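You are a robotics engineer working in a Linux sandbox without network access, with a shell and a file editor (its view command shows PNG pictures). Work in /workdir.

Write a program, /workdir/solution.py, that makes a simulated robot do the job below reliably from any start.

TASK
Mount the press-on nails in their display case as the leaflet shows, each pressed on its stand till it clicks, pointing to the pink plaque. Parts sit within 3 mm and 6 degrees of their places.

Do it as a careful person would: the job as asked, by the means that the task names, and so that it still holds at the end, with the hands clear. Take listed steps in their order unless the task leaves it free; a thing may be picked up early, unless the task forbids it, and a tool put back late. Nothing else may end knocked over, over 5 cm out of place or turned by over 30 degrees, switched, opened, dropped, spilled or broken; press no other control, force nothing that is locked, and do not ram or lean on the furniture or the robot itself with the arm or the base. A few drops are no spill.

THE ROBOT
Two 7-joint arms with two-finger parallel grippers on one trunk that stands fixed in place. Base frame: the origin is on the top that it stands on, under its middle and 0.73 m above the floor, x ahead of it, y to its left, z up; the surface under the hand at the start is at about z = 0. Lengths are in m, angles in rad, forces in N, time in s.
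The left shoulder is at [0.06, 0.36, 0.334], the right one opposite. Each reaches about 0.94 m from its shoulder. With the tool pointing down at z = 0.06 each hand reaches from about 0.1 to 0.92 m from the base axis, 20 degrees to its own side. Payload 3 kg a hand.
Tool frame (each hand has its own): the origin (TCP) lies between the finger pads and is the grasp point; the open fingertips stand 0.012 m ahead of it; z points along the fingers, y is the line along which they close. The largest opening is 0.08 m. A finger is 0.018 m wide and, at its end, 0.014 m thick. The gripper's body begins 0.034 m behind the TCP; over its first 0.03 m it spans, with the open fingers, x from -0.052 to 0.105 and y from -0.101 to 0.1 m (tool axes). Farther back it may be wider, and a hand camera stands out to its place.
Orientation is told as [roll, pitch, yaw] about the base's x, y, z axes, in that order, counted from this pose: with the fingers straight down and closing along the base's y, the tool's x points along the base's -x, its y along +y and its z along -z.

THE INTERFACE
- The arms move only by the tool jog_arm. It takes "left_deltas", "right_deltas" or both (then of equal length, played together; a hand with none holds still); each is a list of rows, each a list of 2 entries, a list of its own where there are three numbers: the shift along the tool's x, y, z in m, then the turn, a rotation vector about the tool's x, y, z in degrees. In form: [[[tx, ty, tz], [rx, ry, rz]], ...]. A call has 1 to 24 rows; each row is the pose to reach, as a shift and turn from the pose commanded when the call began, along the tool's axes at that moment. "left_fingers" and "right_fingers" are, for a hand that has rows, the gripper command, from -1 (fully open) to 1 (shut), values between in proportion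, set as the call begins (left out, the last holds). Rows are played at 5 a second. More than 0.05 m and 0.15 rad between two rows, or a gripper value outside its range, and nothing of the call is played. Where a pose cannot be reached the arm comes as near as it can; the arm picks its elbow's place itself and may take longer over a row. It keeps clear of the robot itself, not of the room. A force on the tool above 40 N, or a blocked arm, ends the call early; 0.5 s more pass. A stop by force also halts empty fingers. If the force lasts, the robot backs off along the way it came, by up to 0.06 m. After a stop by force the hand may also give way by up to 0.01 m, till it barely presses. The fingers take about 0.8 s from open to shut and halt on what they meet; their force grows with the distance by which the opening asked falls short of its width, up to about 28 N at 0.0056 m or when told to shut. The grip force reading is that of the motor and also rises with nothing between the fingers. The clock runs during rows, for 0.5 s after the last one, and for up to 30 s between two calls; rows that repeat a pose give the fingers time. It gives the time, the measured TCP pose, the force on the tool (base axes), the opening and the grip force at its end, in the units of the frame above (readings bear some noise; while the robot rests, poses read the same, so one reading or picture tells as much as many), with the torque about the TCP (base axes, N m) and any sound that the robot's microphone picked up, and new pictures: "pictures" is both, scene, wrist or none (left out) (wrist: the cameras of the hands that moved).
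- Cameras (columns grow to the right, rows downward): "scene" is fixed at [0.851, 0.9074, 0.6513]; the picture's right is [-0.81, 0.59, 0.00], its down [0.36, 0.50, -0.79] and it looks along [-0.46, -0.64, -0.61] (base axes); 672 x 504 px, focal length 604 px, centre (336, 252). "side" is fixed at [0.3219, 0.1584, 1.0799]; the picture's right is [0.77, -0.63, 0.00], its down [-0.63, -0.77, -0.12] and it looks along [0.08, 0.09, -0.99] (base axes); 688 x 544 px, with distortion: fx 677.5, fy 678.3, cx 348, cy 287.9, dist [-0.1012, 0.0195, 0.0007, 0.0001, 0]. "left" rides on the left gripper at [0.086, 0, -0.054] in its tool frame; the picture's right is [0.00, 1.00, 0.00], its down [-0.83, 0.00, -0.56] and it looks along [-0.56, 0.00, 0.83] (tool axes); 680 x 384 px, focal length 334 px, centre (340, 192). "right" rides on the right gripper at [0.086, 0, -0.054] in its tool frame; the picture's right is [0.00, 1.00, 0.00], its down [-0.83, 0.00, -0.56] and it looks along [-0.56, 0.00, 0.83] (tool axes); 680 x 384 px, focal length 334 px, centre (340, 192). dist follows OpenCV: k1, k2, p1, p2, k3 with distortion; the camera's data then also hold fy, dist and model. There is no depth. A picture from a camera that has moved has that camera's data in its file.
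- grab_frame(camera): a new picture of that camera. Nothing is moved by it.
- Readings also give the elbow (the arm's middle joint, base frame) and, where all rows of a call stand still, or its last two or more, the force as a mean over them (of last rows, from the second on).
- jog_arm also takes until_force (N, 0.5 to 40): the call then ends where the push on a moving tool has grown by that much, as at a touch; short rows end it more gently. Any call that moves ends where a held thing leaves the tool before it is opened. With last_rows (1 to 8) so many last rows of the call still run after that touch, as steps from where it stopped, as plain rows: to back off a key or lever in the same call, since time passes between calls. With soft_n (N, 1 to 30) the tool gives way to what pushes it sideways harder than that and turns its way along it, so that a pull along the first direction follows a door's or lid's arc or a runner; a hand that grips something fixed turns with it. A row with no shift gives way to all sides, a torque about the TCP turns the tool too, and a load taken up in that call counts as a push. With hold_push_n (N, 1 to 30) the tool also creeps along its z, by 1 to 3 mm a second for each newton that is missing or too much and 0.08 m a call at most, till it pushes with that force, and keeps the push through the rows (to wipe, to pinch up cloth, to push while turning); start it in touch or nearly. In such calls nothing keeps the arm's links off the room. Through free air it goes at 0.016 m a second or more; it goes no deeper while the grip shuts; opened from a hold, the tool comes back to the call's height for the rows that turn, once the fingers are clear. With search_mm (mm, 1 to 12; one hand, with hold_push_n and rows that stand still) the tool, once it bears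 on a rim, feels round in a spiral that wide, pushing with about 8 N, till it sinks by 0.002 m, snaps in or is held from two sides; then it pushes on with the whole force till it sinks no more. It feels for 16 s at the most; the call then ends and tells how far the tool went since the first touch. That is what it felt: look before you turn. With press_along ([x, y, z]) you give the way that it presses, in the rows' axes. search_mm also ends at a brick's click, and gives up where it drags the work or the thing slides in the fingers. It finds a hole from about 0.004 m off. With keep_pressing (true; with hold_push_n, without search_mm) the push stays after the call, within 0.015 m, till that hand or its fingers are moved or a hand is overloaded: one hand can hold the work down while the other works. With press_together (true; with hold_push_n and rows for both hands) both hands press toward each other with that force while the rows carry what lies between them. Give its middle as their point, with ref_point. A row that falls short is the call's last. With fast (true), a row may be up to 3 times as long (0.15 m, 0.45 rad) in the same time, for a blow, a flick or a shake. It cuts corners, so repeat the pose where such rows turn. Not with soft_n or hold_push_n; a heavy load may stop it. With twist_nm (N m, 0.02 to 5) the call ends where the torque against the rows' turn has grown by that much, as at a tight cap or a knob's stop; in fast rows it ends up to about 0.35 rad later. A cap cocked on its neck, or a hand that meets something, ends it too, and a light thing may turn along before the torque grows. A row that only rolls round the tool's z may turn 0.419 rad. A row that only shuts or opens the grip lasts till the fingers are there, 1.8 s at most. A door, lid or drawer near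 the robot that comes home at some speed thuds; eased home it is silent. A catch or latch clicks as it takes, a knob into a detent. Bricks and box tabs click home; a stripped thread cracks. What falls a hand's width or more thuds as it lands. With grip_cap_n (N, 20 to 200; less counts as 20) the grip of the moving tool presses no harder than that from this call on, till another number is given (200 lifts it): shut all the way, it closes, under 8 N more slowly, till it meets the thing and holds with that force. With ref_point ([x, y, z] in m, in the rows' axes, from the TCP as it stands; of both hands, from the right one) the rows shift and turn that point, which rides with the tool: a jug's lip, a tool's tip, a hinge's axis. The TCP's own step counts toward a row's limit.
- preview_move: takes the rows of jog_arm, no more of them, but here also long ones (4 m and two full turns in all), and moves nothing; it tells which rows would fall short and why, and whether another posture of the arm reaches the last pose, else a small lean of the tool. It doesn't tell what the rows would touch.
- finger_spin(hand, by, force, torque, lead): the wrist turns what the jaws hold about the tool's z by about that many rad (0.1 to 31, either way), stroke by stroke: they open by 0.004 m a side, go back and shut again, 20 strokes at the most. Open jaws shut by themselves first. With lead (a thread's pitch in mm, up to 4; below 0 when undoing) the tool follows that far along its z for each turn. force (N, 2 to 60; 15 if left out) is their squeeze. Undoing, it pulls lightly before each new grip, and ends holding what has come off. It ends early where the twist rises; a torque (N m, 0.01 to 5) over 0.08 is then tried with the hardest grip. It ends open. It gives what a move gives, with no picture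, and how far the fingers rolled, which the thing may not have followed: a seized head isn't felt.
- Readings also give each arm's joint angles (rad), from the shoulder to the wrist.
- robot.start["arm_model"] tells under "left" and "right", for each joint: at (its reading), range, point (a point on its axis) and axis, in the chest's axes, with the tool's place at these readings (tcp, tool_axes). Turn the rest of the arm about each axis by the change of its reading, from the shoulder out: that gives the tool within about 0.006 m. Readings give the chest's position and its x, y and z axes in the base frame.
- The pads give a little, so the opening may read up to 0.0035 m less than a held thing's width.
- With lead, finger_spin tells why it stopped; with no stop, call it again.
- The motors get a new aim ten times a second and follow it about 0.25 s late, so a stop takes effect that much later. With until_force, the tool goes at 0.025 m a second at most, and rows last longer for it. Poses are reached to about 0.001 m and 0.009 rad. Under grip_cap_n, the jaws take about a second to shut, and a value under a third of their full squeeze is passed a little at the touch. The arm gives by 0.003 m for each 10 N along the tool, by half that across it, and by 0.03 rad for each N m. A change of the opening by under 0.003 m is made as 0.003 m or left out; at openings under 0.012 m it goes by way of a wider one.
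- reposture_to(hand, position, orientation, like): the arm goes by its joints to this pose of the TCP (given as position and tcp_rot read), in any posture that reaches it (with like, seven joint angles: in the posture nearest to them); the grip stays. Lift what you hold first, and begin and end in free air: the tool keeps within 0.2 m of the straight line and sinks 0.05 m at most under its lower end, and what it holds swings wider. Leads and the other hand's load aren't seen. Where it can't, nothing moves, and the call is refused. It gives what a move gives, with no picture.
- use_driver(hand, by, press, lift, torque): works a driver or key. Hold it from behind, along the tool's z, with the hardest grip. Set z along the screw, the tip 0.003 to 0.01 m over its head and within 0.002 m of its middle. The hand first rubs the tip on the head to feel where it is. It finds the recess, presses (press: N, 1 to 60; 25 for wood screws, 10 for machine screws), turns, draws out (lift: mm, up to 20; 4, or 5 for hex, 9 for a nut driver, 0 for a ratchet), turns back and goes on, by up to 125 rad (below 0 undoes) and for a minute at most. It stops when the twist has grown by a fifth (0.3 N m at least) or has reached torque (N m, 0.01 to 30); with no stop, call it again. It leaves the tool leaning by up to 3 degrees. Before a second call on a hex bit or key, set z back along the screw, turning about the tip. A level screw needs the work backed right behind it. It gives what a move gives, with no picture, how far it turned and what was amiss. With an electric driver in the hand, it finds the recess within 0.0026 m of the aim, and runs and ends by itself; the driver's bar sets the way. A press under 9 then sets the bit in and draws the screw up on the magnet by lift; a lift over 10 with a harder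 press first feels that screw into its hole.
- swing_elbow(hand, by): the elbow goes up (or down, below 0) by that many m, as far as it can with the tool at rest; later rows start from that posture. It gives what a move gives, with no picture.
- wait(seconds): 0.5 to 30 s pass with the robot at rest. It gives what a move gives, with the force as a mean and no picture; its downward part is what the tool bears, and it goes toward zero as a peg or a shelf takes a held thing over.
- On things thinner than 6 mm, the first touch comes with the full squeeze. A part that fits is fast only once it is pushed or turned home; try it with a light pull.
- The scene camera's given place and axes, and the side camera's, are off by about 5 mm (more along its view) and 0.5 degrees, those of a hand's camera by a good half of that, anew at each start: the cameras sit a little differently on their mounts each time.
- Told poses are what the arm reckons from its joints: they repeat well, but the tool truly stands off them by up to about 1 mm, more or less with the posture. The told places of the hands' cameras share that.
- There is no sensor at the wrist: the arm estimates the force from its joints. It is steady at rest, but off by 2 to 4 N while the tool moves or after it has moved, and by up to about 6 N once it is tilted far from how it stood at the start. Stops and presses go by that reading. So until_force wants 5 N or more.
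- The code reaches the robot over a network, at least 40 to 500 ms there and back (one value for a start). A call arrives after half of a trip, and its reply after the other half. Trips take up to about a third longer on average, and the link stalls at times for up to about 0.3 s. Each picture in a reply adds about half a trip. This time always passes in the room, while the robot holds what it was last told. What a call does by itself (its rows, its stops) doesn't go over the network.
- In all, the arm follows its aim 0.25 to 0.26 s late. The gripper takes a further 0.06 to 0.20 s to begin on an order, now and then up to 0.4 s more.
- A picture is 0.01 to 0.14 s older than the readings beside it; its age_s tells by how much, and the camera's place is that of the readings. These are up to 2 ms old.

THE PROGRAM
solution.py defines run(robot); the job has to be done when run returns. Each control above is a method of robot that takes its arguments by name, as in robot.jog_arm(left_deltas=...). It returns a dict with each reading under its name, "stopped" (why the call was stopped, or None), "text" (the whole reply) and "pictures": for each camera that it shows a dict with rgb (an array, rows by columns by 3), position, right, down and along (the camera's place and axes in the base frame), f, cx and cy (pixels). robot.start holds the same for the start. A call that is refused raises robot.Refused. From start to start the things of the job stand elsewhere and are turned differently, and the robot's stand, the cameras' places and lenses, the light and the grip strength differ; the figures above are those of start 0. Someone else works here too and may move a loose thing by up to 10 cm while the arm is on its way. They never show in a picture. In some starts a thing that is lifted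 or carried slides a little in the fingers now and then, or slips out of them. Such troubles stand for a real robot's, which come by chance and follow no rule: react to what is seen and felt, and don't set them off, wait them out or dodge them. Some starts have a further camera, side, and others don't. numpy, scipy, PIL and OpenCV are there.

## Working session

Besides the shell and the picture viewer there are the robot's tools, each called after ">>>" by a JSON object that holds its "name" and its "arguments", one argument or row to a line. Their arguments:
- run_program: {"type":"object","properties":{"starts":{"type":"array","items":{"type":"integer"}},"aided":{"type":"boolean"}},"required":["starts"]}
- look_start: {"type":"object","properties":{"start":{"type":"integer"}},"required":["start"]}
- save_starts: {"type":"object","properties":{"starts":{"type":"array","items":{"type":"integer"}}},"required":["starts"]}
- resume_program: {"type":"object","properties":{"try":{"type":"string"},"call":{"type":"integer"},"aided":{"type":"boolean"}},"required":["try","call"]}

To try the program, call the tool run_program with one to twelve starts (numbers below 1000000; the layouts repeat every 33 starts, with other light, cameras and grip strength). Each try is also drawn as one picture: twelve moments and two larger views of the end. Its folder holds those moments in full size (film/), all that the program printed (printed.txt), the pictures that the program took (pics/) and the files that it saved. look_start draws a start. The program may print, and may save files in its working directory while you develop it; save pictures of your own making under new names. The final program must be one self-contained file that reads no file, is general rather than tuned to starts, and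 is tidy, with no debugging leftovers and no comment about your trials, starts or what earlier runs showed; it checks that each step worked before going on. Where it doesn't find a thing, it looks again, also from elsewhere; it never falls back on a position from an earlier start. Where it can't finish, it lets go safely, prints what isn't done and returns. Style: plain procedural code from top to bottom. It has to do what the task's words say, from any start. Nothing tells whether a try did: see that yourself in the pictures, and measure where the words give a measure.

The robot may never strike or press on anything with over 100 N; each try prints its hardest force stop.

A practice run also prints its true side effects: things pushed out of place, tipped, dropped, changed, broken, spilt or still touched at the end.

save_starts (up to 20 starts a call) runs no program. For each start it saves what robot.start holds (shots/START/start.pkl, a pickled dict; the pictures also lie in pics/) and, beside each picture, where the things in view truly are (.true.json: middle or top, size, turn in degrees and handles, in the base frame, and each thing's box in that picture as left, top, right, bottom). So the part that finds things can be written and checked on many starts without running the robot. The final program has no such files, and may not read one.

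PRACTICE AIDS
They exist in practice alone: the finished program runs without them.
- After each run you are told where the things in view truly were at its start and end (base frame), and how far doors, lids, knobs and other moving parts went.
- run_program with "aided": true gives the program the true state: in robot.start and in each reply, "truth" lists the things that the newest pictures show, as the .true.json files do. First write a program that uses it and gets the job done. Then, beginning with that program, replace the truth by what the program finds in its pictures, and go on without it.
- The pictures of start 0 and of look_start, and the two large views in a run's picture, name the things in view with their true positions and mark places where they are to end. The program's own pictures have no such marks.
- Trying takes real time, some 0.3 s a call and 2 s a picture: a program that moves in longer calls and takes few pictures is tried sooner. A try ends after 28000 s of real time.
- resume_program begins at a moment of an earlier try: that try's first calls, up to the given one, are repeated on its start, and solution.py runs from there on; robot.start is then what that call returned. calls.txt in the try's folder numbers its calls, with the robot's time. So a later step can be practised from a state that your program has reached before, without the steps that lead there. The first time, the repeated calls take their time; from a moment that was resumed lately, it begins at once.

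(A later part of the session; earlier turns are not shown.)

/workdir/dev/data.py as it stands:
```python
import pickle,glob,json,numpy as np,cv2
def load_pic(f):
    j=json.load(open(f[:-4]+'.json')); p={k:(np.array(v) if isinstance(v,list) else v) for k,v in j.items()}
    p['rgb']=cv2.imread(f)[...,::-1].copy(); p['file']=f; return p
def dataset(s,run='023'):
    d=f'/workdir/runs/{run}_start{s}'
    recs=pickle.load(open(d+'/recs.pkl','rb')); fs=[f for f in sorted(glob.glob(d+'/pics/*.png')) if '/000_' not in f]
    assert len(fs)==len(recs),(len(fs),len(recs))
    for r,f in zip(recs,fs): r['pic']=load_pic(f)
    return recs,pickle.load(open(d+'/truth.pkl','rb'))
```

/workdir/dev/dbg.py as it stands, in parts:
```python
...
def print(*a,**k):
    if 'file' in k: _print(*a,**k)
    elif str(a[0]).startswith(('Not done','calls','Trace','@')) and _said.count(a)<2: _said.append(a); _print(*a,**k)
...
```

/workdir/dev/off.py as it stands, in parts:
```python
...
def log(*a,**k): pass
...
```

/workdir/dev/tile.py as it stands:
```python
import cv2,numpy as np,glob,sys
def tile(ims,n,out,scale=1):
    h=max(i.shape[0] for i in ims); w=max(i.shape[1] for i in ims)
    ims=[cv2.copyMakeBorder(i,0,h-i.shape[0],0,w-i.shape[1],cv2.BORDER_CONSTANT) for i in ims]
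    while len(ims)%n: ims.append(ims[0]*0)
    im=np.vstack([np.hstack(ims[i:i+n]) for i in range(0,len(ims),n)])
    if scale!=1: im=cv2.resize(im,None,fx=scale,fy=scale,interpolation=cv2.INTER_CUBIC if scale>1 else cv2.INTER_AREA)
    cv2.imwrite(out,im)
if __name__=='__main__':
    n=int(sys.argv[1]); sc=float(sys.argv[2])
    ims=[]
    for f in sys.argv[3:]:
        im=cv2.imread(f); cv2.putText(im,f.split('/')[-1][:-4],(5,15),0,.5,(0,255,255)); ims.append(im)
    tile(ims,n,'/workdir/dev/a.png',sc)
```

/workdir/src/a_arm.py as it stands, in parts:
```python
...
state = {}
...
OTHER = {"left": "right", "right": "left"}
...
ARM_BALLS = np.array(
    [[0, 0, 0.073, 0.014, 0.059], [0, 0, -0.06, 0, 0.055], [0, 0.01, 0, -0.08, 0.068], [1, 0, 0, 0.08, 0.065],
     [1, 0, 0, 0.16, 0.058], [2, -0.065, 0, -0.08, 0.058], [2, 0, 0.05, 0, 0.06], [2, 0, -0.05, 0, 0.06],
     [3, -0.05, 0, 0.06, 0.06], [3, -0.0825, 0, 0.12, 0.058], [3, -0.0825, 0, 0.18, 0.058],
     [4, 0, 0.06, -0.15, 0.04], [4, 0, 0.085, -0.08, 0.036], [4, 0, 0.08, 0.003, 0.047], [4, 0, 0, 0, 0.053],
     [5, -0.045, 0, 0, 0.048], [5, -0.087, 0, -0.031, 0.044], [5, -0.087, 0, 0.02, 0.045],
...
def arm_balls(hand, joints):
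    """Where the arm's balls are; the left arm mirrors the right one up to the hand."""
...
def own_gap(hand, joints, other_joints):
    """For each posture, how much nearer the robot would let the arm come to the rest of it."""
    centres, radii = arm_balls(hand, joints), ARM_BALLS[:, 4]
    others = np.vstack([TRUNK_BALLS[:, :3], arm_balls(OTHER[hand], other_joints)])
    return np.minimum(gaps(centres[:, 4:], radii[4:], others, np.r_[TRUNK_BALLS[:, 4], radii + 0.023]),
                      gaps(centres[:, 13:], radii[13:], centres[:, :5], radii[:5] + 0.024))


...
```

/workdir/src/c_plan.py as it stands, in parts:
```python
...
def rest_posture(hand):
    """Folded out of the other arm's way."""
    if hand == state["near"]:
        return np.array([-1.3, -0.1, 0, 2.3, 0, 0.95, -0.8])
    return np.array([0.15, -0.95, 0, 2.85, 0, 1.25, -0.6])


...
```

```bash
cd /workdir && cat src/a_arm.py
```

```text
"""Mounts the press-on nails in their display case: five stands, five nails, then the cover."""
import collections
import itertools
import math

import cv2
import numpy as np
from scipy.sparse.csgraph import dijkstra
from scipy.spatial.transform import Rotation

state = {}


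class Trouble(Exception):
    """A step didn't go as it should."""


# ---------------------------------------------------------------- poses, as 4 x 4 matrices

def turn(axis, angle):
    """Rotation matrices about a coordinate axis."""
    cos, sin = np.cos(angle), np.sin(angle)
    i, j = (axis + 1) % 3, (axis + 2) % 3
    matrix = np.zeros(np.shape(angle) + (3, 3))
    matrix[..., axis, axis] = 1
    matrix[..., i, i] = matrix[..., j, j] = cos
    matrix[..., j, i] = sin
    matrix[..., i, j] = -sin
    return matrix


def pose_from(place, axes):
    pose = np.eye(4)
    pose[:3, :3], pose[:3, 3] = axes, place
    return pose


def at(x=0.0, y=0.0, z=0.0, yaw=0.0, pitch=0.0, roll=0.0):
    return pose_from((x, y, z), turn(2, yaw) @ turn(1, pitch) @ turn(0, roll))


def nudge(change):
    """The pose for a shift and a rotation vector."""
    return pose_from(change[:3], Rotation.from_rotvec(change[3:]).as_matrix())


def between(start, end):
    """The shift and rotation vector from one pose to another, in the axes of the first."""
    change = inverse(start) @ end
    return np.r_[change[:3, 3], Rotation.from_matrix(change[:3, :3]).as_rotvec()]


def inverse(pose):
    return pose_from(-pose[:3, 3] @ pose[:3, :3], pose[:3, :3].T)


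def placed(pose, points):
    return np.asarray(points) @ pose[:3, :3].T + pose[:3, 3]


def yaw_of(pose):
    return math.atan2(-pose[0, 1], pose[1, 1])


def apart(first, second):
    """The distance between two poses, seen from above."""
    return np.linalg.norm(first[:2, 3] - second[:2, 3])


def difference(first, second):
    """How far one pose is from another; a turn counts as the shift of a point 0.05 m away."""
    return np.linalg.norm(between(first, second) * (1, 1, 1, 0.05, 0.05, 0.05))


def turned(pose, count):
    """A pose at several turns about the upright line through it."""
    return [pose_from(pose[:3, 3], turn(2, 2 * math.pi * index / count) @ pose[:3, :3]) for index in range(count)]


def wrap(angle):
    return (angle + math.pi) % (2 * math.pi) - math.pi


# ---------------------------------------------------------------- the robot

SIDE = {"left": 1, "right": -1}
OTHER = {"left": "right", "right": "left"}
LOW = np.array([-2.862, -1.728, -2.862, 0.105, -2.862, -0.576, -3.648])
HIGH = np.array([2.862, 1.728, 2.862, 3.037, 2.862, 3.124, 2.077])
UPPER_ARM = np.array([0.0825, 0, 0.316])
FOREARM = np.array([-0.0825, 0, 0.384])
WRIST = np.array([-0.088, 0, 0.2072])
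DOWNWARD = at(pitch=math.pi)
CAMERA = at(0.0864, 0, -0.0538, pitch=-0.597) @ at(yaw=math.pi / 2)

# Balls that fill an arm: link, place in the link's axes, radius.
ARM_BALLS = np.array(
    [[0, 0, 0.073, 0.014, 0.059], [0, 0, -0.06, 0, 0.055], [0, 0.01, 0, -0.08, 0.068], [1, 0, 0, 0.08, 0.065],
     [1, 0, 0, 0.16, 0.058], [2, -0.065, 0, -0.08, 0.058], [2, 0, 0.05, 0, 0.06], [2, 0, -0.05, 0, 0.06],
     [3, -0.05, 0, 0.06, 0.06], [3, -0.0825, 0, 0.12, 0.058], [3, -0.0825, 0, 0.18, 0.058],
     [4, 0, 0.06, -0.15, 0.04], [4, 0, 0.085, -0.08, 0.036], [4, 0, 0.08, 0.003, 0.047], [4, 0, 0, 0, 0.053],
     [5, -0.045, 0, 0, 0.048], [5, -0.087, 0, -0.031, 0.044], [5, -0.087, 0, 0.02, 0.045],
     [6, 0, 0, -0.125, 0.046], [6, 0, 0.06, -0.125, 0.031], [6, -0.034, 0, -0.051, 0.02],
     [6, -0.034, 0, -0.075, 0.02], [6, 0.086, 0, -0.065, 0.024]]
    + [[6, 0, y, -0.072, 0.031] for y in np.linspace(-0.071, 0.071, 5)]
    + [[6, 0, y, -0.052, 0.018] for y in np.linspace(-0.083, 0.083, 7)])
# Balls that fill the arms' feet and the mast between them: place, radius, and how far off the robot keeps its arms.
TRUNK_BALLS = np.array(
    [[x, 0.36 * side, *rest] for side in (1, -1) for x, *rest in
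     ((0.06, 0.03, 0.075, 0.108), (0.06, 0.085, 0.068, 0.108), (0.06, 0.14, 0.06, 0.107), (0.06, 0.2, 0.06, 0.082),
      (-0.02, 0.04, 0.09, 0.11))]
    + [[0.02 - 0.2 * z, 0, z, 0.015, 0.022] for z in np.arange(0.1, 1.1, 0.035)])
# Circles that cover the ground under the arms' feet: place, radius.
FEET = np.array([[x, y * side, radius] for side in (1, -1)
                 for x, y, radius in ((0.06, 0.36, 0.075), (-0.02, 0.36, 0.09), (0.052, 0.295, 0.03))])


def shoulder(hand):
    return np.array([0.06, 0.36 * SIDE[hand], 0.334])


def link_frames(hand, joints):
    """Origin and axes of the seven links; the last is the tool."""
    axes = [np.eye(3)]
    for i in range(7):
        angle = joints[..., i]
        axes.append(axes[-1] @ (turn(1, angle) if i % 2 else turn(2, -SIDE[hand] * angle)))
    root = shoulder(hand) + 0 * axes[1][..., 0]
    elbow = root + axes[3] @ UPPER_ARM
    wrist = elbow + axes[4] @ FOREARM
    return list(zip([root, root, elbow, elbow, wrist, wrist, wrist + axes[6] @ WRIST], axes[1:]))


def postures(hand, tool):
    """The joint angles that give this tool pose, for many angles of the last joint."""
    sign = -SIDE[hand]
    q7 = np.arange(LOW[6] + 0.03, HIGH[6], 0.05)
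    sixth = tool[:3, :3] @ turn(2, -sign * q7)
    span = tool[:3, 3] - sixth @ WRIST - shoulder(hand)
    a, b = np.linalg.norm(UPPER_ARM), np.linalg.norm(FOREARM)
    bend = math.atan2(UPPER_ARM[0], UPPER_ARM[2]) - math.atan2(FOREARM[0], FOREARM[2])
    with np.errstate(invalid="ignore"):
        q4 = bend + np.arccos(((span ** 2).sum(1) - a * a - b * b) / (2 * a * b))
        span4 = turn(1, -q4) @ UPPER_ARM + FOREARM
        span6 = np.einsum("nij,ni->nj", sixth, span)
        twist = np.arcsin(-span6[:, 1] / span4[:, 0])
    found = []
    for q5 in (twist, math.pi - twist):
        q6 = np.arctan2(span4[:, 0] * np.cos(q5), span4[:, 2]) - np.arctan2(span6[:, 0], span6[:, 2])
        third = sixth @ turn(1, -q6) @ turn(2, -q5) @ turn(1, -q4)
        for s in (1, -1):
            q1 = np.arctan2(s * third[:, 1, 2], s * third[:, 0, 2])
            q2 = s * np.arccos(np.clip(third[:, 2, 2], -1, 1))
            q3 = np.arctan2(s * third[:, 2, 1], -s * third[:, 2, 0])
            found.append(np.stack([sign * q1, q2, sign * q3, q4, sign * q5, q6, q7], 1))
    middle = (LOW + HIGH) / 2
    joints = middle + wrap(np.concatenate(found) - middle)
    return joints[((joints > LOW) & (joints < HIGH)).all(1)]


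def lowered(hand, joints, depth):
    """The postures to which a jog straight down leads, as it turns the joints no more than it has to."""
    for _ in range(4):
        frames = link_frames(hand, joints)
        axes = np.stack([own[..., 1] if i % 2 else -SIDE[hand] * own[..., 2] for i, (_, own) in enumerate(frames)], 1)
        levers = frames[6][0][:, None] - np.stack([frames[i][0] for i in (0, 0, 0, 3, 4, 5, 6)], 1)
        motion = np.concatenate([np.cross(axes, levers), axes], -1)
        upward = (motion @ np.linalg.inv(motion.swapaxes(1, 2) @ motion + 1e-6 * np.eye(6)))[..., 2]
        joints = joints - upward * depth / 4
    return joints


def arm_balls(hand, joints):
    """Where the arm's balls are; the left arm mirrors the right one up to the hand."""
    centres = []
    for link, (origin, axes) in enumerate(link_frames(hand, joints)):
        own = ARM_BALLS[ARM_BALLS[:, 0] == link, 1:4] * (1, 1 if link == 6 else -SIDE[hand], 1)
        centres.append(origin[..., None, :] + own @ axes.swapaxes(-1, -2))
    return np.concatenate(centres, -2)


def gaps(centres, radii, others, other_radii):
    """For each posture, the smallest gap between two sets of balls."""
    squares = ((centres ** 2).sum(-1)[..., None] + (others ** 2).sum(-1)[..., None, :]
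               - 2 * centres @ others.swapaxes(-1, -2))
    return (np.sqrt(np.abs(squares)) - radii[:, None] - other_radii).min((-1, -2))


def own_gap(hand, joints, other_joints):
    """For each posture, how much nearer the robot would let the arm come to the rest of it."""
    centres, radii = arm_balls(hand, joints), ARM_BALLS[:, 4]
    others = np.vstack([TRUNK_BALLS[:, :3], arm_balls(OTHER[hand], other_joints)])
    return np.minimum(gaps(centres[:, 4:], radii[4:], others, np.r_[TRUNK_BALLS[:, 4], radii + 0.023]),
                      gaps(centres[:, 13:], radii[13:], centres[:, :5], radii[:5] + 0.024))


def joints_of(hand):
    return np.array(state["reading"][hand + "_joint angles"])


def tool_of(hand):
    roll, pitch, yaw = state["reading"][hand + "_tcp_rot"]
    return at(*state["reading"][hand + "_position"], yaw, pitch, roll) @ DOWNWARD


def width_of(hand):
    return state["reading"][hand + "_width"]
```

```bash
cd /workdir && cat src/d_move.py && sed -n 1,110p src/c_plan.py
```

```text
# ---------------------------------------------------------------- moving

def act(control, **arguments):
    """Call a control and keep track of the readings and of what is in the hand."""
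    reply = getattr(state["robot"], control)(**arguments)
    state["reading"].update(reply)
    if "snap" in str(reply.get("heard")):
        state["clicked"].update(name for name in NAILS if name in state["placed"] or is_held(name))
    held = state["held"]
    if held:
        state["things"][held["name"]] = tool_of(held["hand"]) @ inverse(held["hold"])
        width = width_of(held["hand"])
        if width < held["asked"] + 0.0005 or "left the tool" in (reply.get("stopped") or ""):
            state["held"] = None
            state["aim"][held["hand"]] = tool_of(held["hand"])
            forget(held["name"])
            raise Trouble(f"the {held['name']} slipped out of the fingers")
        if abs(width - held["width"]) > 0.0015:
            held["tries"] = 0
    return reply


def is_held(name):
    return bool(state["held"]) and state["held"]["name"] == name


def forget(name):
    """A thing is no longer where it was; if it lay on the rack, that may have been moved with it."""
    things = state["things"]
    if name in things:
        pose = state["last seen"][name] = things.pop(name)
        if "rack" in things and apart(pose, things["rack"]) < 0.11 and pose[2, 3] < 0.024:
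            forget("rack")
    state["placed"].pop(name, None)
    state["inspected"] = False


def bumped():
    """Something was in the way, so the cover, the one tall thing that is loose, may have been moved."""
    if not is_held("cover") and "cover" not in state["placed"]:
        forget("cover")


def carried_balls(hand):
    """Balls that fill the fingers and what they hold, in the tool's axes."""
    balls, held = finger_balls(width_of(hand)), state["held"]
    if not held or held["hand"] != hand:
        return balls
    low, high = points_of(held["name"]).min(0), points_of(held["name"]).max(0)
    middles = (low + high) / 2 + np.outer(np.linspace(-0.4, 0.4, 5), (high[0] - low[0], 0, 0))
    radius = math.hypot(*(high - low)[1:]) / 2
    return np.vstack([balls, np.insert(placed(inverse(held["hold"]), middles), 3, radius, 1)])


def route(hand, goal):
    """Postures that lead to the goal clear of everything, by straight joint moves."""
    start, rng, held = joints_of(hand), state["rng"], state["held"]
    planes, carried = solids(without(state["things"], held and held["name"])), carried_balls(hand)

    def spare(joints):
        tips, axes = link_frames(hand, joints)[6]
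        load = distance_to(planes, tips[:, None] + carried[:, :3] @ axes.swapaxes(1, 2)) - carried[:, 3]
        room = np.minimum(room_gap(hand, joints, planes), load.min(1))
        return np.minimum(own_gap(hand, joints, joints_of(OTHER[hand])) - 0.02, room - 0.025)

    ends = np.array([start, goal])
    tight = np.minimum(spare(ends), 0) - 0.002
    edge = min(TABLE_EDGE + 0.08, *link_frames(hand, ends)[6][0] @ state["inward"]) - 0.01 if held else -9

    def is_clear(a, b):
        joints = np.linspace(a, b, int(np.abs(b - a).max() / 0.04) + 2)
        needed = np.minimum((tight + 0.04 * np.abs(joints[:, None] - ends).max(-1)).min(1), 0)
        tips = link_frames(hand, joints)[6][0]
        astray = np.linalg.norm(tips - np.linspace(tips[0], tips[-1], len(tips)), axis=1).max()
        return (astray < 0.17 and tips[:, 2].min() > tips[[0, -1], 2].min() - 0.035
                and (tips @ state["inward"]).min() > edge and (spare(joints) >= needed).all())

    if is_clear(start, goal):
        return [goal]
    for spread in (0.15, 0.3, 0.6, 1.0):
        via = start + rng.uniform(-0.2, 1.2, (1500, 1)).clip(0, 1) * (goal - start) + rng.normal(0, spread, (1500, 7))
        via[::2, [2, 4]] *= 0.3
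        via[::2, 5] = math.pi - via[::2, 1] - via[::2, 3]
        via = via[((via > LOW + 0.05) & (via < HIGH - 0.05)).all(1)]
        nodes = np.vstack([ends, via[(spare(via) > 0.005) & (link_frames(hand, via)[6][0][:, 2] > 0.11)][:90]])
        tips, axes = link_frames(hand, nodes)[6]
        cost = np.linalg.norm(nodes[:, None] - nodes, axis=-1) + 2 + axes[:, 2, 2] + 3 * tips[:, 2]
        checked = set()
        for _ in range(400):
            before = dijkstra(cost, indices=0, return_predecessors=True)[1]
            if before[1] < 0:
                break
            chain = [1]
            while chain[0]:
                chain.insert(0, before[chain[0]])
            for a, b in zip(chain, chain[1:]):
                if (a, b) not in checked and not is_clear(nodes[a], nodes[b]):
                    cost[a, b] = cost[b, a] = 0
                    break
                checked.add((a, b))
            else:
                return list(nodes[chain[1:]])
    state["failed"].append((hand, pose_from(*link_frames(hand, goal)[6])))
    raise Trouble(f"there is no clear way for the {hand} arm")


def travel(hand, goal):
    """Take the arm through free air into a posture, once the other arm is folded away."""
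    other = OTHER[hand]
    if np.abs(joints_of(other) - rest_posture(other)).max() > 0.3:
        follow_route(other, rest_posture(other))
    follow_route(hand, goal)


def follow_route(hand, goal):
    """A leg that the robot refuses is gone in halves."""
    legs = route(hand, goal)
    while legs:
        tool = pose_from(*link_frames(hand, legs[0])[6])
        try:
            reply = act("reposture_to", hand=hand, position=tool[:3, 3].tolist(), like=legs[0].tolist(),
                        orientation=Rotation.from_matrix((tool @ DOWNWARD)[:3, :3]).as_euler("xyz").tolist())
        except state["robot"].Refused:
            if np.abs(legs[0] - joints_of(hand)).max() > 0.4 and len(legs) < 12:
                legs.insert(0, (legs[0] + joints_of(hand)) / 2)
            else:
                move(hand, tool)
                legs.pop(0)
            continue
        state["aim"][hand] = tool_of(hand) if reply["stopped"] else tool
        if reply["stopped"]:
            bumped()
            raise Trouble(f"the {hand} arm was stopped on its way: {reply['stopped']}")
        legs.pop(0)


def jog(hand, *poses, step=0.02, opening=None, **options):
    """Lead the tool straight through some poses and let it come to rest, or stop where the options say."""
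    aim = state["aim"][hand]
    rows = []
    for start, end in zip((aim,) + poses, poses):
        change = between(start, end)
        count = int(max(np.linalg.norm(change[:3]) / step, np.linalg.norm(change[3:]) / 0.1)) + 1
        rows += [between(aim, start @ nudge(change * (row + 1) / count)) for row in range(count)]
    rows = [[row[:3].tolist(), np.degrees(row[3:]).tolist()] for row in rows + rows[-1:]]
    if opening is not None:
        options[hand + "_fingers"] = float(np.clip(1 - opening / 0.04, -1, 1))
    reply = act("jog_arm", **{hand + "_deltas": rows}, **options)
    state["aim"][hand] = tool_of(hand) if reply["stopped"] or "out of reach" in reply["text"] else poses[-1]
    return reply


def move(hand, *poses, **options):
    """Jog through free air, and make sure of getting there."""
    reply = jog(hand, *poses, **options)
    if difference(tool_of(hand), poses[-1]) > 0.004:
        state["failed"].append((hand, poses[-1]))
        if reply["stopped"]:
            bumped()
        raise Trouble(f"the {hand} hand fell short: {reply['stopped'] or 'out of reach'}")


def touch_down(hand, depth, force=6):
    """Sink slowly till the tool meets something, by this depth at most; tells whether it did."""
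    goal = at(z=-depth) @ state["aim"][hand]
    reply = jog(hand, goal, step=max(0.0015, depth / 22), until_force=force)
    if "out of reach" in reply["text"] and not reply["stopped"] and difference(tool_of(hand), goal) > 0.007:
        state["failed"].append((hand, goal))
        raise Trouble(f"the {hand} hand can't get low enough")
    return bool(reply["stopped"])


def set_fingers(hand, opening):
    jog(hand, state["aim"][hand], opening=opening)


def rise(hand, height):
    """Go straight up till the tool is at least this high."""
    if tool_of(hand)[2, 3] < height - 0.005:
        jog(hand, at(z=height - state["aim"][hand][2, 3]) @ state["aim"][hand])


def home_in(hand, pose, along, across):
    """The joints stick, so go up and come down till the tool is this close to a pose, along the pads and across."""
    for _ in range(6):
        off = between(tool_of(hand), pose)
        if abs(off[1]) < across and math.hypot(off[0], off[2] / 2) < along:
            return
        aim = state["aim"][hand] @ nudge(0.8 * off)
        move(hand, at(z=0.006) @ aim, aim, step=0.003)


# ---------------------------------------------------------------- choosing postures

HOVER = at(z=0.09)
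HAND_BALLS = ARM_BALLS[ARM_BALLS[:, 0] == 6, 1:]


def finger_balls(opening):
    return np.array([[0, side * (opening / 2 + out), z, radius] for side in (1, -1)
                     for out, z, radius in ((0.007, 0.004, 0.008), (0.007, -0.005, 0.008), (0.013, -0.018, 0.012))])


def ball_gap(tools, balls, planes):
    """How far some balls that ride with the tool stay from these solids, over all the poses."""
    return min((distance_to(planes, placed(tool, balls[:, :3])) - balls[:, 3]).min() for tool in tools)


def room_gap(hand, joints, planes):
    """For each posture, how far the arm stays from the room."""
    centres = arm_balls(hand, joints)[:, 3:]
    return (np.minimum(distance_to(planes, centres), centres[..., 2]) - ARM_BALLS[3:, 4]).min(1)


def rest_posture(hand):
    """Folded out of the other arm's way."""
    if hand == state["near"]:
        return np.array([-1.3, -0.1, 0, 2.3, 0, 0.95, -0.8])
    return np.array([0.15, -0.95, 0, 2.85, 0, 1.25, -0.6])


def awkwardness(hand, joints, planes, least_slack):
    """For each posture, how awkward it is; endless if it can't be used."""
    slack = np.minimum(joints - LOW, HIGH - joints).min(1)
    own, room = own_gap(hand, joints, rest_posture(OTHER[hand])), room_gap(hand, joints, planes)
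    cost = (4 * np.maximum(0.25 - slack, 0) + 40 * np.maximum(0.035 - own, 0) + 600 * np.maximum(0.01 - own, 0)
            + 60 * np.maximum(0.015 - room, 0) + 0.5 * np.maximum(np.abs(joints[:, 4]) - 0.8, 0)
            + 0.3 * np.abs(joints[:, 2]) + 3 * np.maximum(0.8 - joints[:, 3], 0)
            + 4 * (np.abs(joints[:, 4]) > 2) * (joints[:, 3] > 2.75))
    return np.where((slack > least_slack) & (own > -0.004) & (room > 0.003) & (joints[:, 3] > 0.62), cost, np.inf)


def usable_postures(hand, tool, planes):
    """The postures in which the arm can be sent to a tool pose, and what each costs."""
    joints = postures(hand, tool)
    joints = joints[(np.abs(joints[:, 2]) < 1.5) & (np.minimum(joints - LOW, HIGH - joints).min(1) > 0.14)]
    cost = awkwardness(hand, joints, planes, 0.14) if len(joints) else np.zeros(0)
    cost += 12 * sum(other == hand and apart(pose, tool) < 0.02 and np.trace(pose[:3, :3].T @ tool[:3, :3]) > 2.985
                     for other, pose in state["failed"])
    return joints[cost < np.inf], cost[cost < np.inf]


def reach(hand, tool, planes, opening):
    """The cost of working at a pose, and the posture from which to go down to it."""
    way = [at(z=rise) @ tool for rise in (0, 0.03, 0.06)]
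    fingers = ball_gap(way, finger_balls(opening), planes)
    if fingers < 0.0005 or ball_gap(way, HAND_BALLS, planes) < 0.003:
        return np.inf, None
    high, high_cost = usable_postures(hand, HOVER @ tool, planes)
    if not len(high):
        return np.inf, None
    low = lowered(hand, high, HOVER[2, 3])
    cost = awkwardness(hand, low, planes, 0.05) + 0.5 * high_cost + 4 * np.maximum(np.abs(low - high).max(1) - 0.3, 0)
    cost += 60 * max(0.008 - fingers, 0) + 1000 * max(0.003 - fingers, 0)
    return cost.min(), high[cost.argmin()] if cost.min() < np.inf else None


def finger_drop(tool):
    """How far the fingertips reach below the tool's origin."""
    return -(box(0.017, 0, 0, 0.0123) @ tool[2, :3]).min()


def tips_at(point, yaw, lean, gap=0.0007):
    """The tool's pose with the fingertips down to a point; if it leans, their ends pass it by this gap."""
    tool = at(*point, yaw, lean) @ DOWNWARD @ at(lean and math.copysign(0.0085, lean) - gap / lean, 0, -0.0123)
    tool[2, 3] = point[2] + finger_drop(tool)
    return tool


def width_across(name):
    """The width of a thing where it is gripped."""
    if name in NAILS:
        return 2 * points_of(name)[:, 0].max()
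    return {"stand": 0.012, "cover": 0.054, "base": 0.0695, "rack": 0.004}[name.split()[0]]


def by_ends(name, hold):
    """Whether a hold has a nail's two ends between the fingers."""
    return name in NAILS and abs(hold[1, 1]) > 0.95


def holds(name, pose, planes):
    """The ways to hold a resting thing: what each costs, the tool's pose in the thing's axes, the opening before."""
    if name in NAILS and not is_perched(pose):
        return lying_nail_holds(name, pose, planes)
    lengthwise, spare, leans = pose[:3, 0], 0.022, (0, 0.25, -0.2)
    if name in NAILS:
        grips, lengthwise, spare = [(0, at(0, 0.002, -0.003))], pose[:3, 1], 0.008
        leans = (0, 0.15, -0.15, 0.3, -0.3, 0.45, -0.42, 0.6)
    elif name in STANDS and is_upright(pose):
        grips = [(0, at(z=0.021)), (2, at(z=0.027)), (4, at(z=0.031))]
        leans = (0, 0.25, -0.25, 0.5, -0.45, 0.75, -0.7, 0.9, 1, 1.1)
    elif name in STANDS:
        grips, lengthwise, spare = [(0, at(z=0.0225))], pose[:3, 2], 0.012
        leans = (-0.42, -0.3, -0.15, 0, 0.3, 0.6)
    elif name == "cover":
        grips = [(30 * abs(x), at(x, 0, 0.052)) for x in (0, -0.03, 0.03, -0.06, 0.06, -0.09, 0.09)]
        leans += (0.5, -0.45, 0.75, 1)
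    elif name == "base":
        grips = [(10 * abs(x), at(x, 0, 0.009)) for x in (0, -0.05, 0.05, -0.09, 0.09)]
```

```bash
cd /workdir/dev && cat k6all.sh && cat k6.py | head -70; ls /workdir | head -30; ls /workdir/runs 2>/dev/null | tail -5
```

```text
cd /workdir/dev; export OMP_NUM_THREADS=1
timeout 560 python3 k6.py $(seq 0 2 32) > /tmp/k6a.txt 2>&1 & timeout 560 python3 k6.py $(seq 1 2 32) > /tmp/k6b.txt 2>&1; wait; sort -n /tmp/k6a.txt /tmp/k6b.txt | cut -c1-300 | head -50
# offline: walk through the job with the planner only
from k4 import *
def log(*a,**k):
    if a[0].startswith('base'): out.append(a[0].split()[-1])
    if a[0].startswith(('make way',)) and a[-1]: out.append('<'+' '.join(str(x) for x in a[1:])+'>')
def lean(plan): l=math.asin((plan['pose']@plan['hold'])[2,0]); return '' if abs(l)<.01 else '/%.2f'%l
def slide(plan):
    state['things'].update(moved_to(plan['name'],plan['goal'])); out.append('SLIDE %s %s%.1f'%(plan['name'],plan['hand'][0],plan['cost']))
def pick(plan,tries=0):
    n=plan['name']; th=state['things']
    if plan['cost']>4 or n=='cover' and abs(plan['hold'][0,3])>.02: out.append('%s%s%.0f%s%s'%(n[0].upper(),plan['hand'][0],plan['cost'],lean(plan),'@%.2f'%plan['hold'][0,3] if n=='cover' else ''))
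    state['held']=dict(plan,tries=tries); return True
def set_down(goals=None): h=state['held']; state['things'][h['name']]=state['last seen'][h['name']]=h['goal']; state['held']=None
def install(name,place): state['placed'][name]=place; state['held']=None; note('base',state['things']['base'])
def press_on(name):
    p=plan_transfer(name,[state['things'][name]],state['things'],manner=touches); state['clicked'].add(name)
    if p['cost']>3 or p['opening']: out.append('press %s %.0f%s'%(name[0],p['cost'],lean(p)+'o'*bool(p['opening']) if 'hold' in p else ''))
look=check_hold=lambda *a:None
import off
for k in 'log slide pick set_down install look check_hold press_on'.split(): setattr(off,k,globals()[k])
out=[]
if __name__=='__main__':
  for s in map(int,sys.argv[1:]):
    th=layout(s); state['things']=th; state['home']=dict(th); state['ribs']=ribs_from(th); out.clear(); t0=time.time(); arrange_base()
    try:
        for _ in range(50):
            if not steps_left(): break
            work_on(*steps_left()[0][1:])
        else: out.append('!!! LOOP')
    except Trouble as e: out.append('!!! '+str(e))
    print(s,state['near'][0],*out,'%.0fs'%(time.time()-t0),flush=True)
dev
old
pics
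runs
shots
solution.py
src
start0
057_start550
057_start551
057_start552
057_start553
057_start554
```

```bash
cd /workdir && bash dev/k6all.sh > /tmp/k6_before.txt; cut -c1-170 /tmp/k6_before.txt; grep -l "leant" runs/*/*.txt 2>/dev/null | head; grep -h "leant" runs/055_start532/*.txt | head -3 | cut -c1-300; ls runs/055_start532 | head
```

```text
0 l 92.5 35.0 SLIDE base r1.5 Rr4/-0.30 press r 4o Br4/-0.15 <white inf -> 3.7 rack> SLIDE rack r1.1 30s
1 l 11.2 6.2 <stand 1 5.6 -> 2.3 stand 1> <red inf -> 2.3 cover> 45s
2 r 38.4 25.4 SLIDE base l2.0 Br7/0.30 <green 8.8 -> 3.3 rack> SLIDE rack r0.5 23s
3 l 158.4 56.3 SLIDE base l2.5 Rr5/0.30 press r 6o <blue 10.1 -> 8.5 rack> SLIDE rack l0.4 Br7/-0.42 press b 16/0.25o Wl5/0.30 press w 6o press p 5o press g 3o Cl3/-0.45@
4 l 117.1 54.7 SLIDE base l3.2 Sl5/0.90 Sl5/0.90 press r 4o <blue 28.4 -> 5.6 rack> SLIDE rack r4.1 press b 4o <white inf -> 20.8 rack> SLIDE rack r5.0 <white 18.2 -> 17.
5 l 42.2 22.7 SLIDE base r2.9 <purple inf -> 3.0 rack> SLIDE rack r1.3 36s
6 l 35.6 16.9 SLIDE base r0.7 Sl4/-0.45 <purple 7.7 -> 2.5 rack> SLIDE rack r0.9 26s
7 l 14.3 9.3 Bl5/-0.30 3s
8 r 12.8 7.8 <stand 1 10.6 -> 9.5 cover> Sl9/-0.70 92s
9 r 19.7 14.7 Sl6/0.75 Br5/0.15 Wr5/0.15 Cl5/-0.20@-0.09 17s
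10 l 10.4 5.4 4s
11 r 27.4 17.0 SLIDE base l0.6 Wr4/0.15 28s
12 l 7.6 2.6 Sl5/0.90 <white inf -> 2.3 rack> SLIDE rack l0.4 8s
13 l 18.7 13.7 <white 6.1 -> 3.0 rack> SLIDE rack r1.6 <purple 5.8 -> 2.7 rack> SLIDE rack r1.5 Gr5/-0.30 26s
14 l 22.0 17.0 <blue inf -> 3.1 rack> SLIDE rack r1.2 <purple inf -> 2.6 rack> SLIDE rack r1.2 20s
15 r 24.1 12.1 SLIDE base l0.7 Sl4/-0.45 Sl6/-0.70 Rr4/0.30 61s
16 r 13.6 8.6 <stand 3 15.8 -> 15.2 stand 3> Sl13/1.10 Gr5/0.30 13s
17 l 29.2 18.2 SLIDE base l0.6 <purple inf -> 3.3 rack> SLIDE rack r3.2 28s
18 r 40.3 28.5 SLIDE base l2.5 Sr5/0.75 <red 5.4 -> 4.5 red> <blue 6.8 -> 5.0 blue> Wl4/0.30 Gr5/0.30 30s
19 r 27.3 20.9 SLIDE base l1.2 Br5/0.30 Wl5/0.30 Gr5/0.30 22s
20 l 67.3 31.9 SLIDE base l5.5 press r 3o press b 3o press w 3o press p 4o press g 4o 28s
21 r 94.3 35.8 SLIDE base l0.6 <blue 5.5 -> 4.5 blue> <white 10.5 -> 2.6 rack> SLIDE rack r0.4 <purple 15.5 -> 4.1 purple> <green inf -> 6.8 green> press g 3o 35s
22 r 24.1 17.5 SLIDE base l1.6 Gr4/0.30 23s
23 l 84.7 41.8 SLIDE base r2.3 Rl7/0.45 press r 21/0.25o Bl5/0.30 press b 5o press w 3o 50s
24 l 16.8 11.8 <blue inf -> 2.7 rack> SLIDE rack l1.6 5s
25 l 90.9 35.2 SLIDE base r1.8 press p 3o <green 7.8 -> 7.4 rack> SLIDE rack l0.0 Gl6/0.45 press g 7o 49s
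26 r 77.9 52.8 SLIDE base l9.2 Sl10/1.00 <red 6.3 -> 5.9 red> press r 4o <blue 8.5 -> 5.3 blue> <white 9.3 -> 6.8 white> <purple 16.7 -> 5.2 purple> <green 11.1 -> 5.3 gr
27 l 19.2 13.0 SLIDE base r0.9 Br5/0.30 27s
28 l 46.3 31.6 SLIDE base r6.1 <blue inf -> 4.9 rack> SLIDE rack l1.3 Pr4/-0.15 Cr3@0.06 36s
29 l 13.8 8.8 <purple 7.1 -> 2.9 rack> SLIDE rack r2.2 3s
30 r 4.7 -0.3 2s
31 r 95.6 42.9 SLIDE base l2.0 <blue 5.2 -> 4.7 blue> <white 7.8 -> 5.3 white> <purple 7.2 -> 5.8 purple> Gr7/0.45 press g 4o 41s
32 l 11.0 6.0 4s
runs/044_start334/log.txt
runs/045_start367/log.txt
runs/055_start532/log.txt
496 reposture_to r {'position': [0.283, 0.346, 0.159], 'like': [0.563, 1.057, 1.042, 1.432, -1.083, 1.113, 1.032]} -> 1076.7 [0.2847, 0.3455, 0.1592] [-0.016, -0.158, 0.754] F [0.4, -0.2, 0.5] w 0.0277 [0.597, 1.018, 0.979, 1.429, -1.031, 1.089, 1.019] ['the left upper arm leant on something, up to 
497 reposture_to r {'position': [0.421, 0.336, 0.119], 'like': [0.96, 1.046, 0.186, 1.0, -0.031, 1.095, 1.297]} -> 1079.3 [0.4206, 0.3365, 0.1186] [0.045, 0.124, -0.225] F [-0.1, -0.2, 0.4] w 0.0277 [0.965, 1.045, 0.178, 1.002, -0.026, 1.093, 1.295] ['the left upper arm leant on something, up to 11 
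calls.txt
film
film.png
log.txt
pics
printed.txt
solution.py
views.pkl
```

```bash
cd /workdir && grep -h -B2 -A2 "leant" runs/055_start532/log.txt | cut -c1-460 | head -8; grep -h "leant" runs/044_start334/log.txt runs/045_start367/log.txt | cut -c1-460 | head; cat dev/off.py | head -20
cd dev && python3 - <<'E'
from off import *
state['near']='left'
for q in ([0.563,1.057,1.042,1.432,-1.083,1.113,1.032],[0.597, 1.018, 0.979, 1.429, -1.031, 1.089, 1.019]):
    q=np.array([q]); o=rest_posture('left')
    c=arm_balls('right',q)[0]; d=arm_balls('left',o)
    g=np.linalg.norm(c[:,None]-d,axis=-1)-ARM_BALLS[:,4,None]-ARM_BALLS[:,4]
    idx=np.dstack(np.unravel_index(np.argsort(g.ravel())[:5],g.shape))[0]
    print(own_gap('right',q,o),[(int(i),int(j),round(g[i,j],3)) for i,j in idx])
E
```

```text
# carry cost 5.1
495 reposture_to r {'position': [0.422, 0.262, 0.134], 'like': [0.459, 0.919, 0.824, 1.523, -1.026, 1.037, 0.945]} -> 1075.0 [0.4223, 0.2619, 0.1345] [-0.157, -0.178, 0.691] F [-0.1, 0.8, 0.1] w 0.0277 [0.45, 0.93, 0.841, 1.517, -1.037, 1.051, 0.946] []
496 reposture_to r {'position': [0.283, 0.346, 0.159], 'like': [0.563, 1.057, 1.042, 1.432, -1.083, 1.113, 1.032]} -> 1076.7 [0.2847, 0.3455, 0.1592] [-0.016, -0.158, 0.754] F [0.4, -0.2, 0.5] w 0.0277 [0.597, 1.018, 0.979, 1.429, -1.031, 1.089, 1.019] ['the left upper arm leant on something, up to 21 N', 'stopped (right hand): the arm was blocked (forearm on the other arm); the commanded pose is now the measured one']
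# TROUBLE white nail the right arm was stopped on its way: stopped (right hand): the arm was blocked (forearm on the other arm); the commanded pose is now the measured one
497 reposture_to r {'position': [0.421, 0.336, 0.119], 'like': [0.96, 1.046, 0.186, 1.0, -0.031, 1.095, 1.297]} -> 1079.3 [0.4206, 0.3365, 0.1186] [0.045, 0.124, -0.225] F [-0.1, -0.2, 0.4] w 0.0277 [0.965, 1.045, 0.178, 1.002, -0.026, 1.093, 1.295] ['the left upper arm leant on something, up to 11 N']
498 reposture_to r {'position': [0.6, 0.255, 0.207], 'like': [0.683, 1.026, 0.11, 0.885, 0.53, 1.156, 1.582]} -> 1081.1 [0.5998, 0.255, 0.2072] [-0.007, 0.592, -1.053] F [0.9, -2.9, 0.0] w 0.0277 [0.684, 1.033, 0.106, 0.871, 0.534, 1.166, 1.587] []
499 picture 107 right
803 reposture_to r {'position': [0.156, 0.221, 0.103], 'like': [1.439, 0.463, -0.032, 2.076, 0.025, 0.603, -0.418]} -> 1613.6 [0.1559, 0.2208, 0.1029] [-0.002, 0.004, 1.811] F [0.7, 1.5, -1.8] w 0.0364 [1.449, 0.464, -0.042, 2.073, 0.03, 0.606, -0.424] ['the right wrist leant on something, up to 8 N']
496 jog_arm r {'right_deltas': (5, [[0.0216, -0.0325, -0.0184], [2.8215, 4.4717, -16.6218]])} -> 906.3 [0.2804, 0.3475, 0.1586] [0.002, 0.147, -2.416] F [-0.3, -0.5, -2.0] w 0.0276 [0.539, 1.122, 1.122, 1.414, -1.166, 1.176, -2.061] ['the right forearm leant on something, up to 10 N']
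# offline harness: program pieces + dataset views
import sys,glob,pickle,re,ast,time; sys.path.insert(0,'/workdir/dev')
for f in sorted(glob.glob('/workdir/src/*.py')): exec(compile(open(f).read(),f,'exec'))
def log(*a,**k): pass
from data import *
from tile import tile
np.set_printoptions(suppress=True,linewidth=200,precision=2)
TRUE={'nail display base':'base','clear cover':'cover','leaflet':'leaflet','nail drying block':'rack'}
def true_things(T):
    out={}; k=0
    for t in T:
        n=TRUE.get(t['name']) or (t['name'].split()[0] if 'tip' in t['name'] else None)
        if t['name']=='nail stand': n='stand %d'%k; k+=1
        if n: out[n]=at(*t['centre'][:2],t['centre'][2] if n in NAILS else t['foot_top_z'][0],math.radians(t['yaw']))
    return out
REST={True:[-1.3,-.1,0,2.3,0,.95,-.8],False:[.15,-.95,0,2.85,0,1.25,-.6]}
def setup(recs):
    near=recs[0]['near']; side=SIDE[near]
    state.update(near=near,along=np.array([1,side,0])/2**.5,inward=np.array([1,-side,0])/2**.5,mount={h:CAMERA for h in SIDE},things={},placed={},held=None,failed=[],home={}); state.update({'last seen':{},'askew':collections.Counter(),'fetches':collections.Counter(),'setbacks':0,'mistaken':[],'fumbles':collections.Counter(),'turns':collections.Counter(),'ribs':{},'clicked':set(),'base arranged':False,'rng':np.random.default_rng(0)})
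    state['table tint']={h:np.float32([.22,.03,4.8]) for h in SIDE}
[0.01] [(17, 0, np.float64(0.028)), (13, 0, np.float64(0.029)), (19, 0, np.float64(0.032)), (16, 0, np.float64(0.033)), (15, 0, np.float64(0.044))]
[0.] [(13, 0, np.float64(0.026)), (17, 0, np.float64(0.028)), (16, 0, np.float64(0.032)), (19, 0, np.float64(0.034)), (15, 0, np.float64(0.042))]
```

```bash
cd /workdir/dev && python3 - <<'E'
from off import *
import os
rows=[]
for f in sorted(glob.glob('/workdir/runs/05[0-7]_start*/log.txt')+glob.glob('/workdir/runs/04[4-9]_start*/log.txt')):
    if '056_' in f or '053_' in f: continue
    q={}
    best=(9,)
    for line in open(f):
        m=re.match(r"(\d+) (reposture_to|jog_arm) ([lr]) .* w [-\d.]+ (\[[^\]]*\]) (.*)",line)
        if not m: continue
        h={'l':'left','r':'right'}[m[3]]; q[h]=np.array(eval(m[4]))
        if len(q)<2: continue
        c=arm_balls(h,q[h][None])[0]; d=arm_balls(OTHER[h],q[OTHER[h]])
        g=np.linalg.norm(c[:,None]-d,axis=-1)-ARM_BALLS[:,4,None]-ARM_BALLS[:,4]
        i,j=np.unravel_index(g.argmin(),g.shape)
        if g.min()<best[0]: best=(round(float(g.min()),3),int(i),int(j),m[1],m[2][:3],'leant' in m[5])
    s=int(f.split('start')[1].split('/')[0])
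    rows.append((best,s%33,f.split('/')[3]))
rows.sort()
print(len(rows))
for r in rows[:32]: print(r)
E
```

```text
137
((0.014, 16, 0, '851', 'jog', False), 4, '044_start334')
((0.02, 13, 0, '88', 'jog', False), 10, '055_start538')
((0.021, 13, 0, '182', 'jog', False), 15, '045_start378')
((0.022, 13, 0, '496', 'rep', True), 4, '055_start532')
((0.023, 13, 0, '397', 'jog', False), 4, '051_start499')
((0.023, 13, 0, '40', 'jog', False), 26, '045_start389')
((0.023, 13, 0, '41', 'jog', False), 26, '054_start521')
((0.023, 13, 0, '46', 'jog', False), 26, '057_start554')
((0.023, 13, 0, '47', 'jog', False), 26, '050_start488')
((0.023, 13, 0, '52', 'jog', False), 26, '044_start356')
((0.024, 13, 0, '459', 'jog', False), 3, '048_start465')
((0.024, 13, 0, '496', 'jog', True), 4, '045_start367')
((0.024, 13, 0, '588', 'rep', False), 20, '044_start350')
((0.024, 13, 0, '76', 'jog', False), 3, '054_start531')
((0.024, 13, 0, '821', 'jog', False), 31, '048_start460')
((0.025, 13, 0, '200', 'jog', False), 23, '045_start386')
((0.025, 13, 0, '43', 'jog', False), 20, '057_start548')
((0.026, 0, 13, '411', 'jog', False), 23, '050_start485')
((0.026, 13, 0, '264', 'jog', False), 23, '044_start353')
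((0.026, 13, 0, '343', 'jog', False), 31, '044_start361')
((0.026, 13, 0, '457', 'jog', False), 25, '050_start487')
((0.026, 13, 0, '477', 'rep', False), 1, '047_start430')
((0.026, 13, 0, '560', 'rep', False), 20, '045_start383')
((0.026, 13, 0, '64', 'jog', False), 24, '052_start519')
((0.026, 16, 0, '88', 'rep', False), 20, '049_start482')
((0.027, 13, 0, '191', 'jog', False), 23, '057_start551')
((0.027, 13, 0, '192', 'jog', False), 3, '045_start366')
((0.027, 13, 0, '197', 'jog', False), 0, '044_start330')
((0.027, 13, 0, '372', 'rep', False), 25, '054_start520')
((0.027, 13, 0, '69', 'jog', False), 13, '047_start442')
((0.027, 17, 0, '259', 'jog', False), 28, '044_start358')
((0.028, 13, 0, '108', 'jog', False), 19, '047_start448')
```

```bash
cd /workdir && cp -r src old/src_ctx15 && sed -i 's/\[\[0, 0, 0.073, 0.014, 0.059\]/[[0, 0, 0.073, 0.014, 0.064]/' src/a_arm.py && bash dev/k6all.sh > /tmp/k6_after.txt; diff <(sed 's/ [0-9]*s$//' /tmp/k6_before.txt) <(sed 's/ [0-9]*s$//' /tmp/k6_after.txt) | grep '^[<>]' | sort -k2,2n -s | cut -c1-300 | head -60
```

```text
< 0 l 92.5 35.0 SLIDE base r1.5 Rr4/-0.30 press r 4o Br4/-0.15 <white inf -> 3.7 rack> SLIDE rack r1.1
> 0 l 93.4 36.4 SLIDE base r1.5 Rr5/-0.30 press r 4o Br5/-0.15 press b 3o <white inf -> 3.9 rack> SLIDE rack r1.1
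< 1 l 11.2 6.2 <stand 1 5.6 -> 2.3 stand 1> <red inf -> 2.3 cover>
> 1 l 12.0 7.0 <stand 1 5.7 -> 2.4 stand 1> <red inf -> 2.4 cover>
< 2 r 38.4 25.4 SLIDE base l2.0 Br7/0.30 <green 8.8 -> 3.3 rack> SLIDE rack r0.5
> 2 r 40.8 26.6 SLIDE base l2.1 Br7/0.30 Wl4/-0.15 <green 8.8 -> 3.5 rack> SLIDE rack r0.5
< 3 l 158.4 56.3 SLIDE base l2.5 Rr5/0.30 press r 6o <blue 10.1 -> 8.5 rack> SLIDE rack l0.4 Br7/-0.42 press b 16/0.25o Wl5/0.30 press w 6o press p 5o press g 3o Cl3/-0.45@-0.03
> 3 l 158.5 58.6 SLIDE base l2.5 Rr6/0.30 press r 6o <blue 10.1 -> 8.8 rack> SLIDE rack l0.4 Br8/-0.42 press b 17/0.25o Wl5/0.30 press w 6o press p 5o press g 3o Cl3/-0.45@-0.03
< 4 l 117.1 54.7 SLIDE base l3.2 Sl5/0.90 Sl5/0.90 press r 4o <blue 28.4 -> 5.6 rack> SLIDE rack r4.1 press b 4o <white inf -> 20.8 rack> SLIDE rack r5.0 <white 18.2 -> 17.3 white> Wr10/0.15 Wr4/0.15 press w 4o press p 4o <green inf -> 4.6 rack> SLIDE rack r1.6 press g 4o Cl4/-0.45@-0.06
> 4 l 120.9 56.5 SLIDE base l3.2 Sl5/0.90 Sl5/0.90 press r 4o <blue 28.4 -> 5.9 rack> SLIDE rack r4.2 press b 4o <white inf -> 22.7 rack> SLIDE rack r5.0 <white 20.0 -> 18.7 white> Wr10/0.15 Wl6/0.45 press w 4o press p 4o <green inf -> 5.0 rack> SLIDE rack r1.6 press g 5o Cl4/-0.45@-0.06
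< 5 l 42.2 22.7 SLIDE base r2.9 <purple inf -> 3.0 rack> SLIDE rack r1.3
> 5 l 46.2 23.9 SLIDE base r3.0 <purple inf -> 3.1 rack> SLIDE rack r1.3
< 6 l 35.6 16.9 SLIDE base r0.7 Sl4/-0.45 <purple 7.7 -> 2.5 rack> SLIDE rack r0.9
> 6 l 36.3 16.9 SLIDE base r0.7 Sl4/-0.45 <purple 7.8 -> 2.5 rack> SLIDE rack r0.9
< 8 r 12.8 7.8 <stand 1 10.6 -> 9.5 cover> Sl9/-0.70
> 8 r 12.8 7.8 Sl4/-0.45 <stand 1 10.6 -> 9.5 cover> Sl9/-0.70
< 9 r 19.7 14.7 Sl6/0.75 Br5/0.15 Wr5/0.15 Cl5/-0.20@-0.09
> 9 r 20.0 15.0 Sl6/0.75 Br5/0.15 Wr5/0.15 Cl5/-0.20@-0.09
< 13 l 18.7 13.7 <white 6.1 -> 3.0 rack> SLIDE rack r1.6 <purple 5.8 -> 2.7 rack> SLIDE rack r1.5 Gr5/-0.30
> 13 l 18.8 13.8 <white 6.5 -> 3.1 rack> SLIDE rack r1.4
< 15 r 24.1 12.1 SLIDE base l0.7 Sl4/-0.45 Sl6/-0.70 Rr4/0.30
> 15 r 24.5 12.2 SLIDE base l0.7 Sl4/-0.45 Sl6/-0.70 Rr4/0.30
< 16 r 13.6 8.6 <stand 3 15.8 -> 15.2 stand 3> Sl13/1.10 Gr5/0.30
> 16 r 13.7 8.7 <stand 3 15.8 -> 15.2 stand 3> Sl13/1.10 Gr5/0.30
< 17 l 29.2 18.2 SLIDE base l0.6 <purple inf -> 3.3 rack> SLIDE rack r3.2
> 17 l 31.4 18.7 SLIDE base l0.6 <purple inf -> 3.3 rack> SLIDE rack r3.2
< 18 r 40.3 28.5 SLIDE base l2.5 Sr5/0.75 <red 5.4 -> 4.5 red> <blue 6.8 -> 5.0 blue> Wl4/0.30 Gr5/0.30
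> 18 r 42.8 28.8 SLIDE base l2.7 Sr5/0.75 <red 5.4 -> 4.6 red> <blue 6.8 -> 5.1 blue> Wl4/0.30 Gr5/0.30
< 19 r 27.3 20.9 SLIDE base l1.2 Br5/0.30 Wl5/0.30 Gr5/0.30
> 19 r 28.1 21.3 SLIDE base l1.2 Br5/0.30 <white 5.3 -> 3.5 rack> SLIDE rack r1.7
< 20 l 67.3 31.9 SLIDE base l5.5 press r 3o press b 3o press w 3o press p 4o press g 4o
> 20 l 70.9 33.4 SLIDE base l5.7 press r 3o press b 3o press w 3o press p 4o press g 4o
< 21 r 94.3 35.8 SLIDE base l0.6 <blue 5.5 -> 4.5 blue> <white 10.5 -> 2.6 rack> SLIDE rack r0.4 <purple 15.5 -> 4.1 purple> <green inf -> 6.8 green> press g 3o
> 21 r 94.4 35.9 SLIDE base l0.6 <blue 5.5 -> 4.5 blue> <white 10.6 -> 2.7 rack> SLIDE rack r0.4 <purple 18.2 -> 4.1 purple> <green inf -> 6.9 green> press g 3o
< 22 r 24.1 17.5 SLIDE base l1.6 Gr4/0.30
> 22 r 24.3 17.5 SLIDE base l1.7 Gr4/0.30
< 23 l 84.7 41.8 SLIDE base r2.3 Rl7/0.45 press r 21/0.25o Bl5/0.30 press b 5o press w 3o
> 23 l 88.3 43.5 SLIDE base r2.4 Rl7/0.45 press r 22/0.45 Bl5/0.30 press b 6o press w 3o
< 25 l 90.9 35.2 SLIDE base r1.8 press p 3o <green 7.8 -> 7.4 rack> SLIDE rack l0.0 Gl6/0.45 press g 7o
> 25 l 99.6 39.5 SLIDE base r2.0 Pr4/-0.30 press p 4o <green 7.8 -> 7.4 rack> SLIDE rack l0.0 Gl6/0.45 press g 11o
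< 26 r 77.9 52.8 SLIDE base l9.2 Sl10/1.00 <red 6.3 -> 5.9 red> press r 4o <blue 8.5 -> 5.3 blue> <white 9.3 -> 6.8 white> <purple 16.7 -> 5.2 purple> <green 11.1 -> 5.3 green>
> 26 r 79.6 58.5 SLIDE base r21.1 Sl10/1.00 <red 6.3 -> 6.2 red> press r 4o <blue 8.5 -> 5.5 blue> press b 3o <white 9.3 -> 6.9 white> press w 3o <purple 16.8 -> 5.3 purple> press p 2o <green 11.1 -> 5.4 green> press g 1o
< 27 l 19.2 13.0 SLIDE base r0.9 Br5/0.30
> 27 l 20.5 13.5 SLIDE base r1.0 Br5/0.30
< 28 l 46.3 31.6 SLIDE base r6.1 <blue inf -> 4.9 rack> SLIDE rack l1.3 Pr4/-0.15 Cr3@0.06
> 28 l 49.5 33.7 SLIDE base r6.1 <blue inf -> 4.9 rack> SLIDE rack l1.3 Pr4/-0.15 press p 2o Cr3@0.06
< 31 r 95.6 42.9 SLIDE base l2.0 <blue 5.2 -> 4.7 blue> <white 7.8 -> 5.3 white> <purple 7.2 -> 5.8 purple> Gr7/0.45 press g 4o
> 31 r 97.1 44.7 SLIDE base l2.0 <blue 5.2 -> 4.7 blue> <white 7.8 -> 5.4 white> <purple 7.2 -> 6.0 purple> press p 3o Gr7/0.45 press g 5o
```

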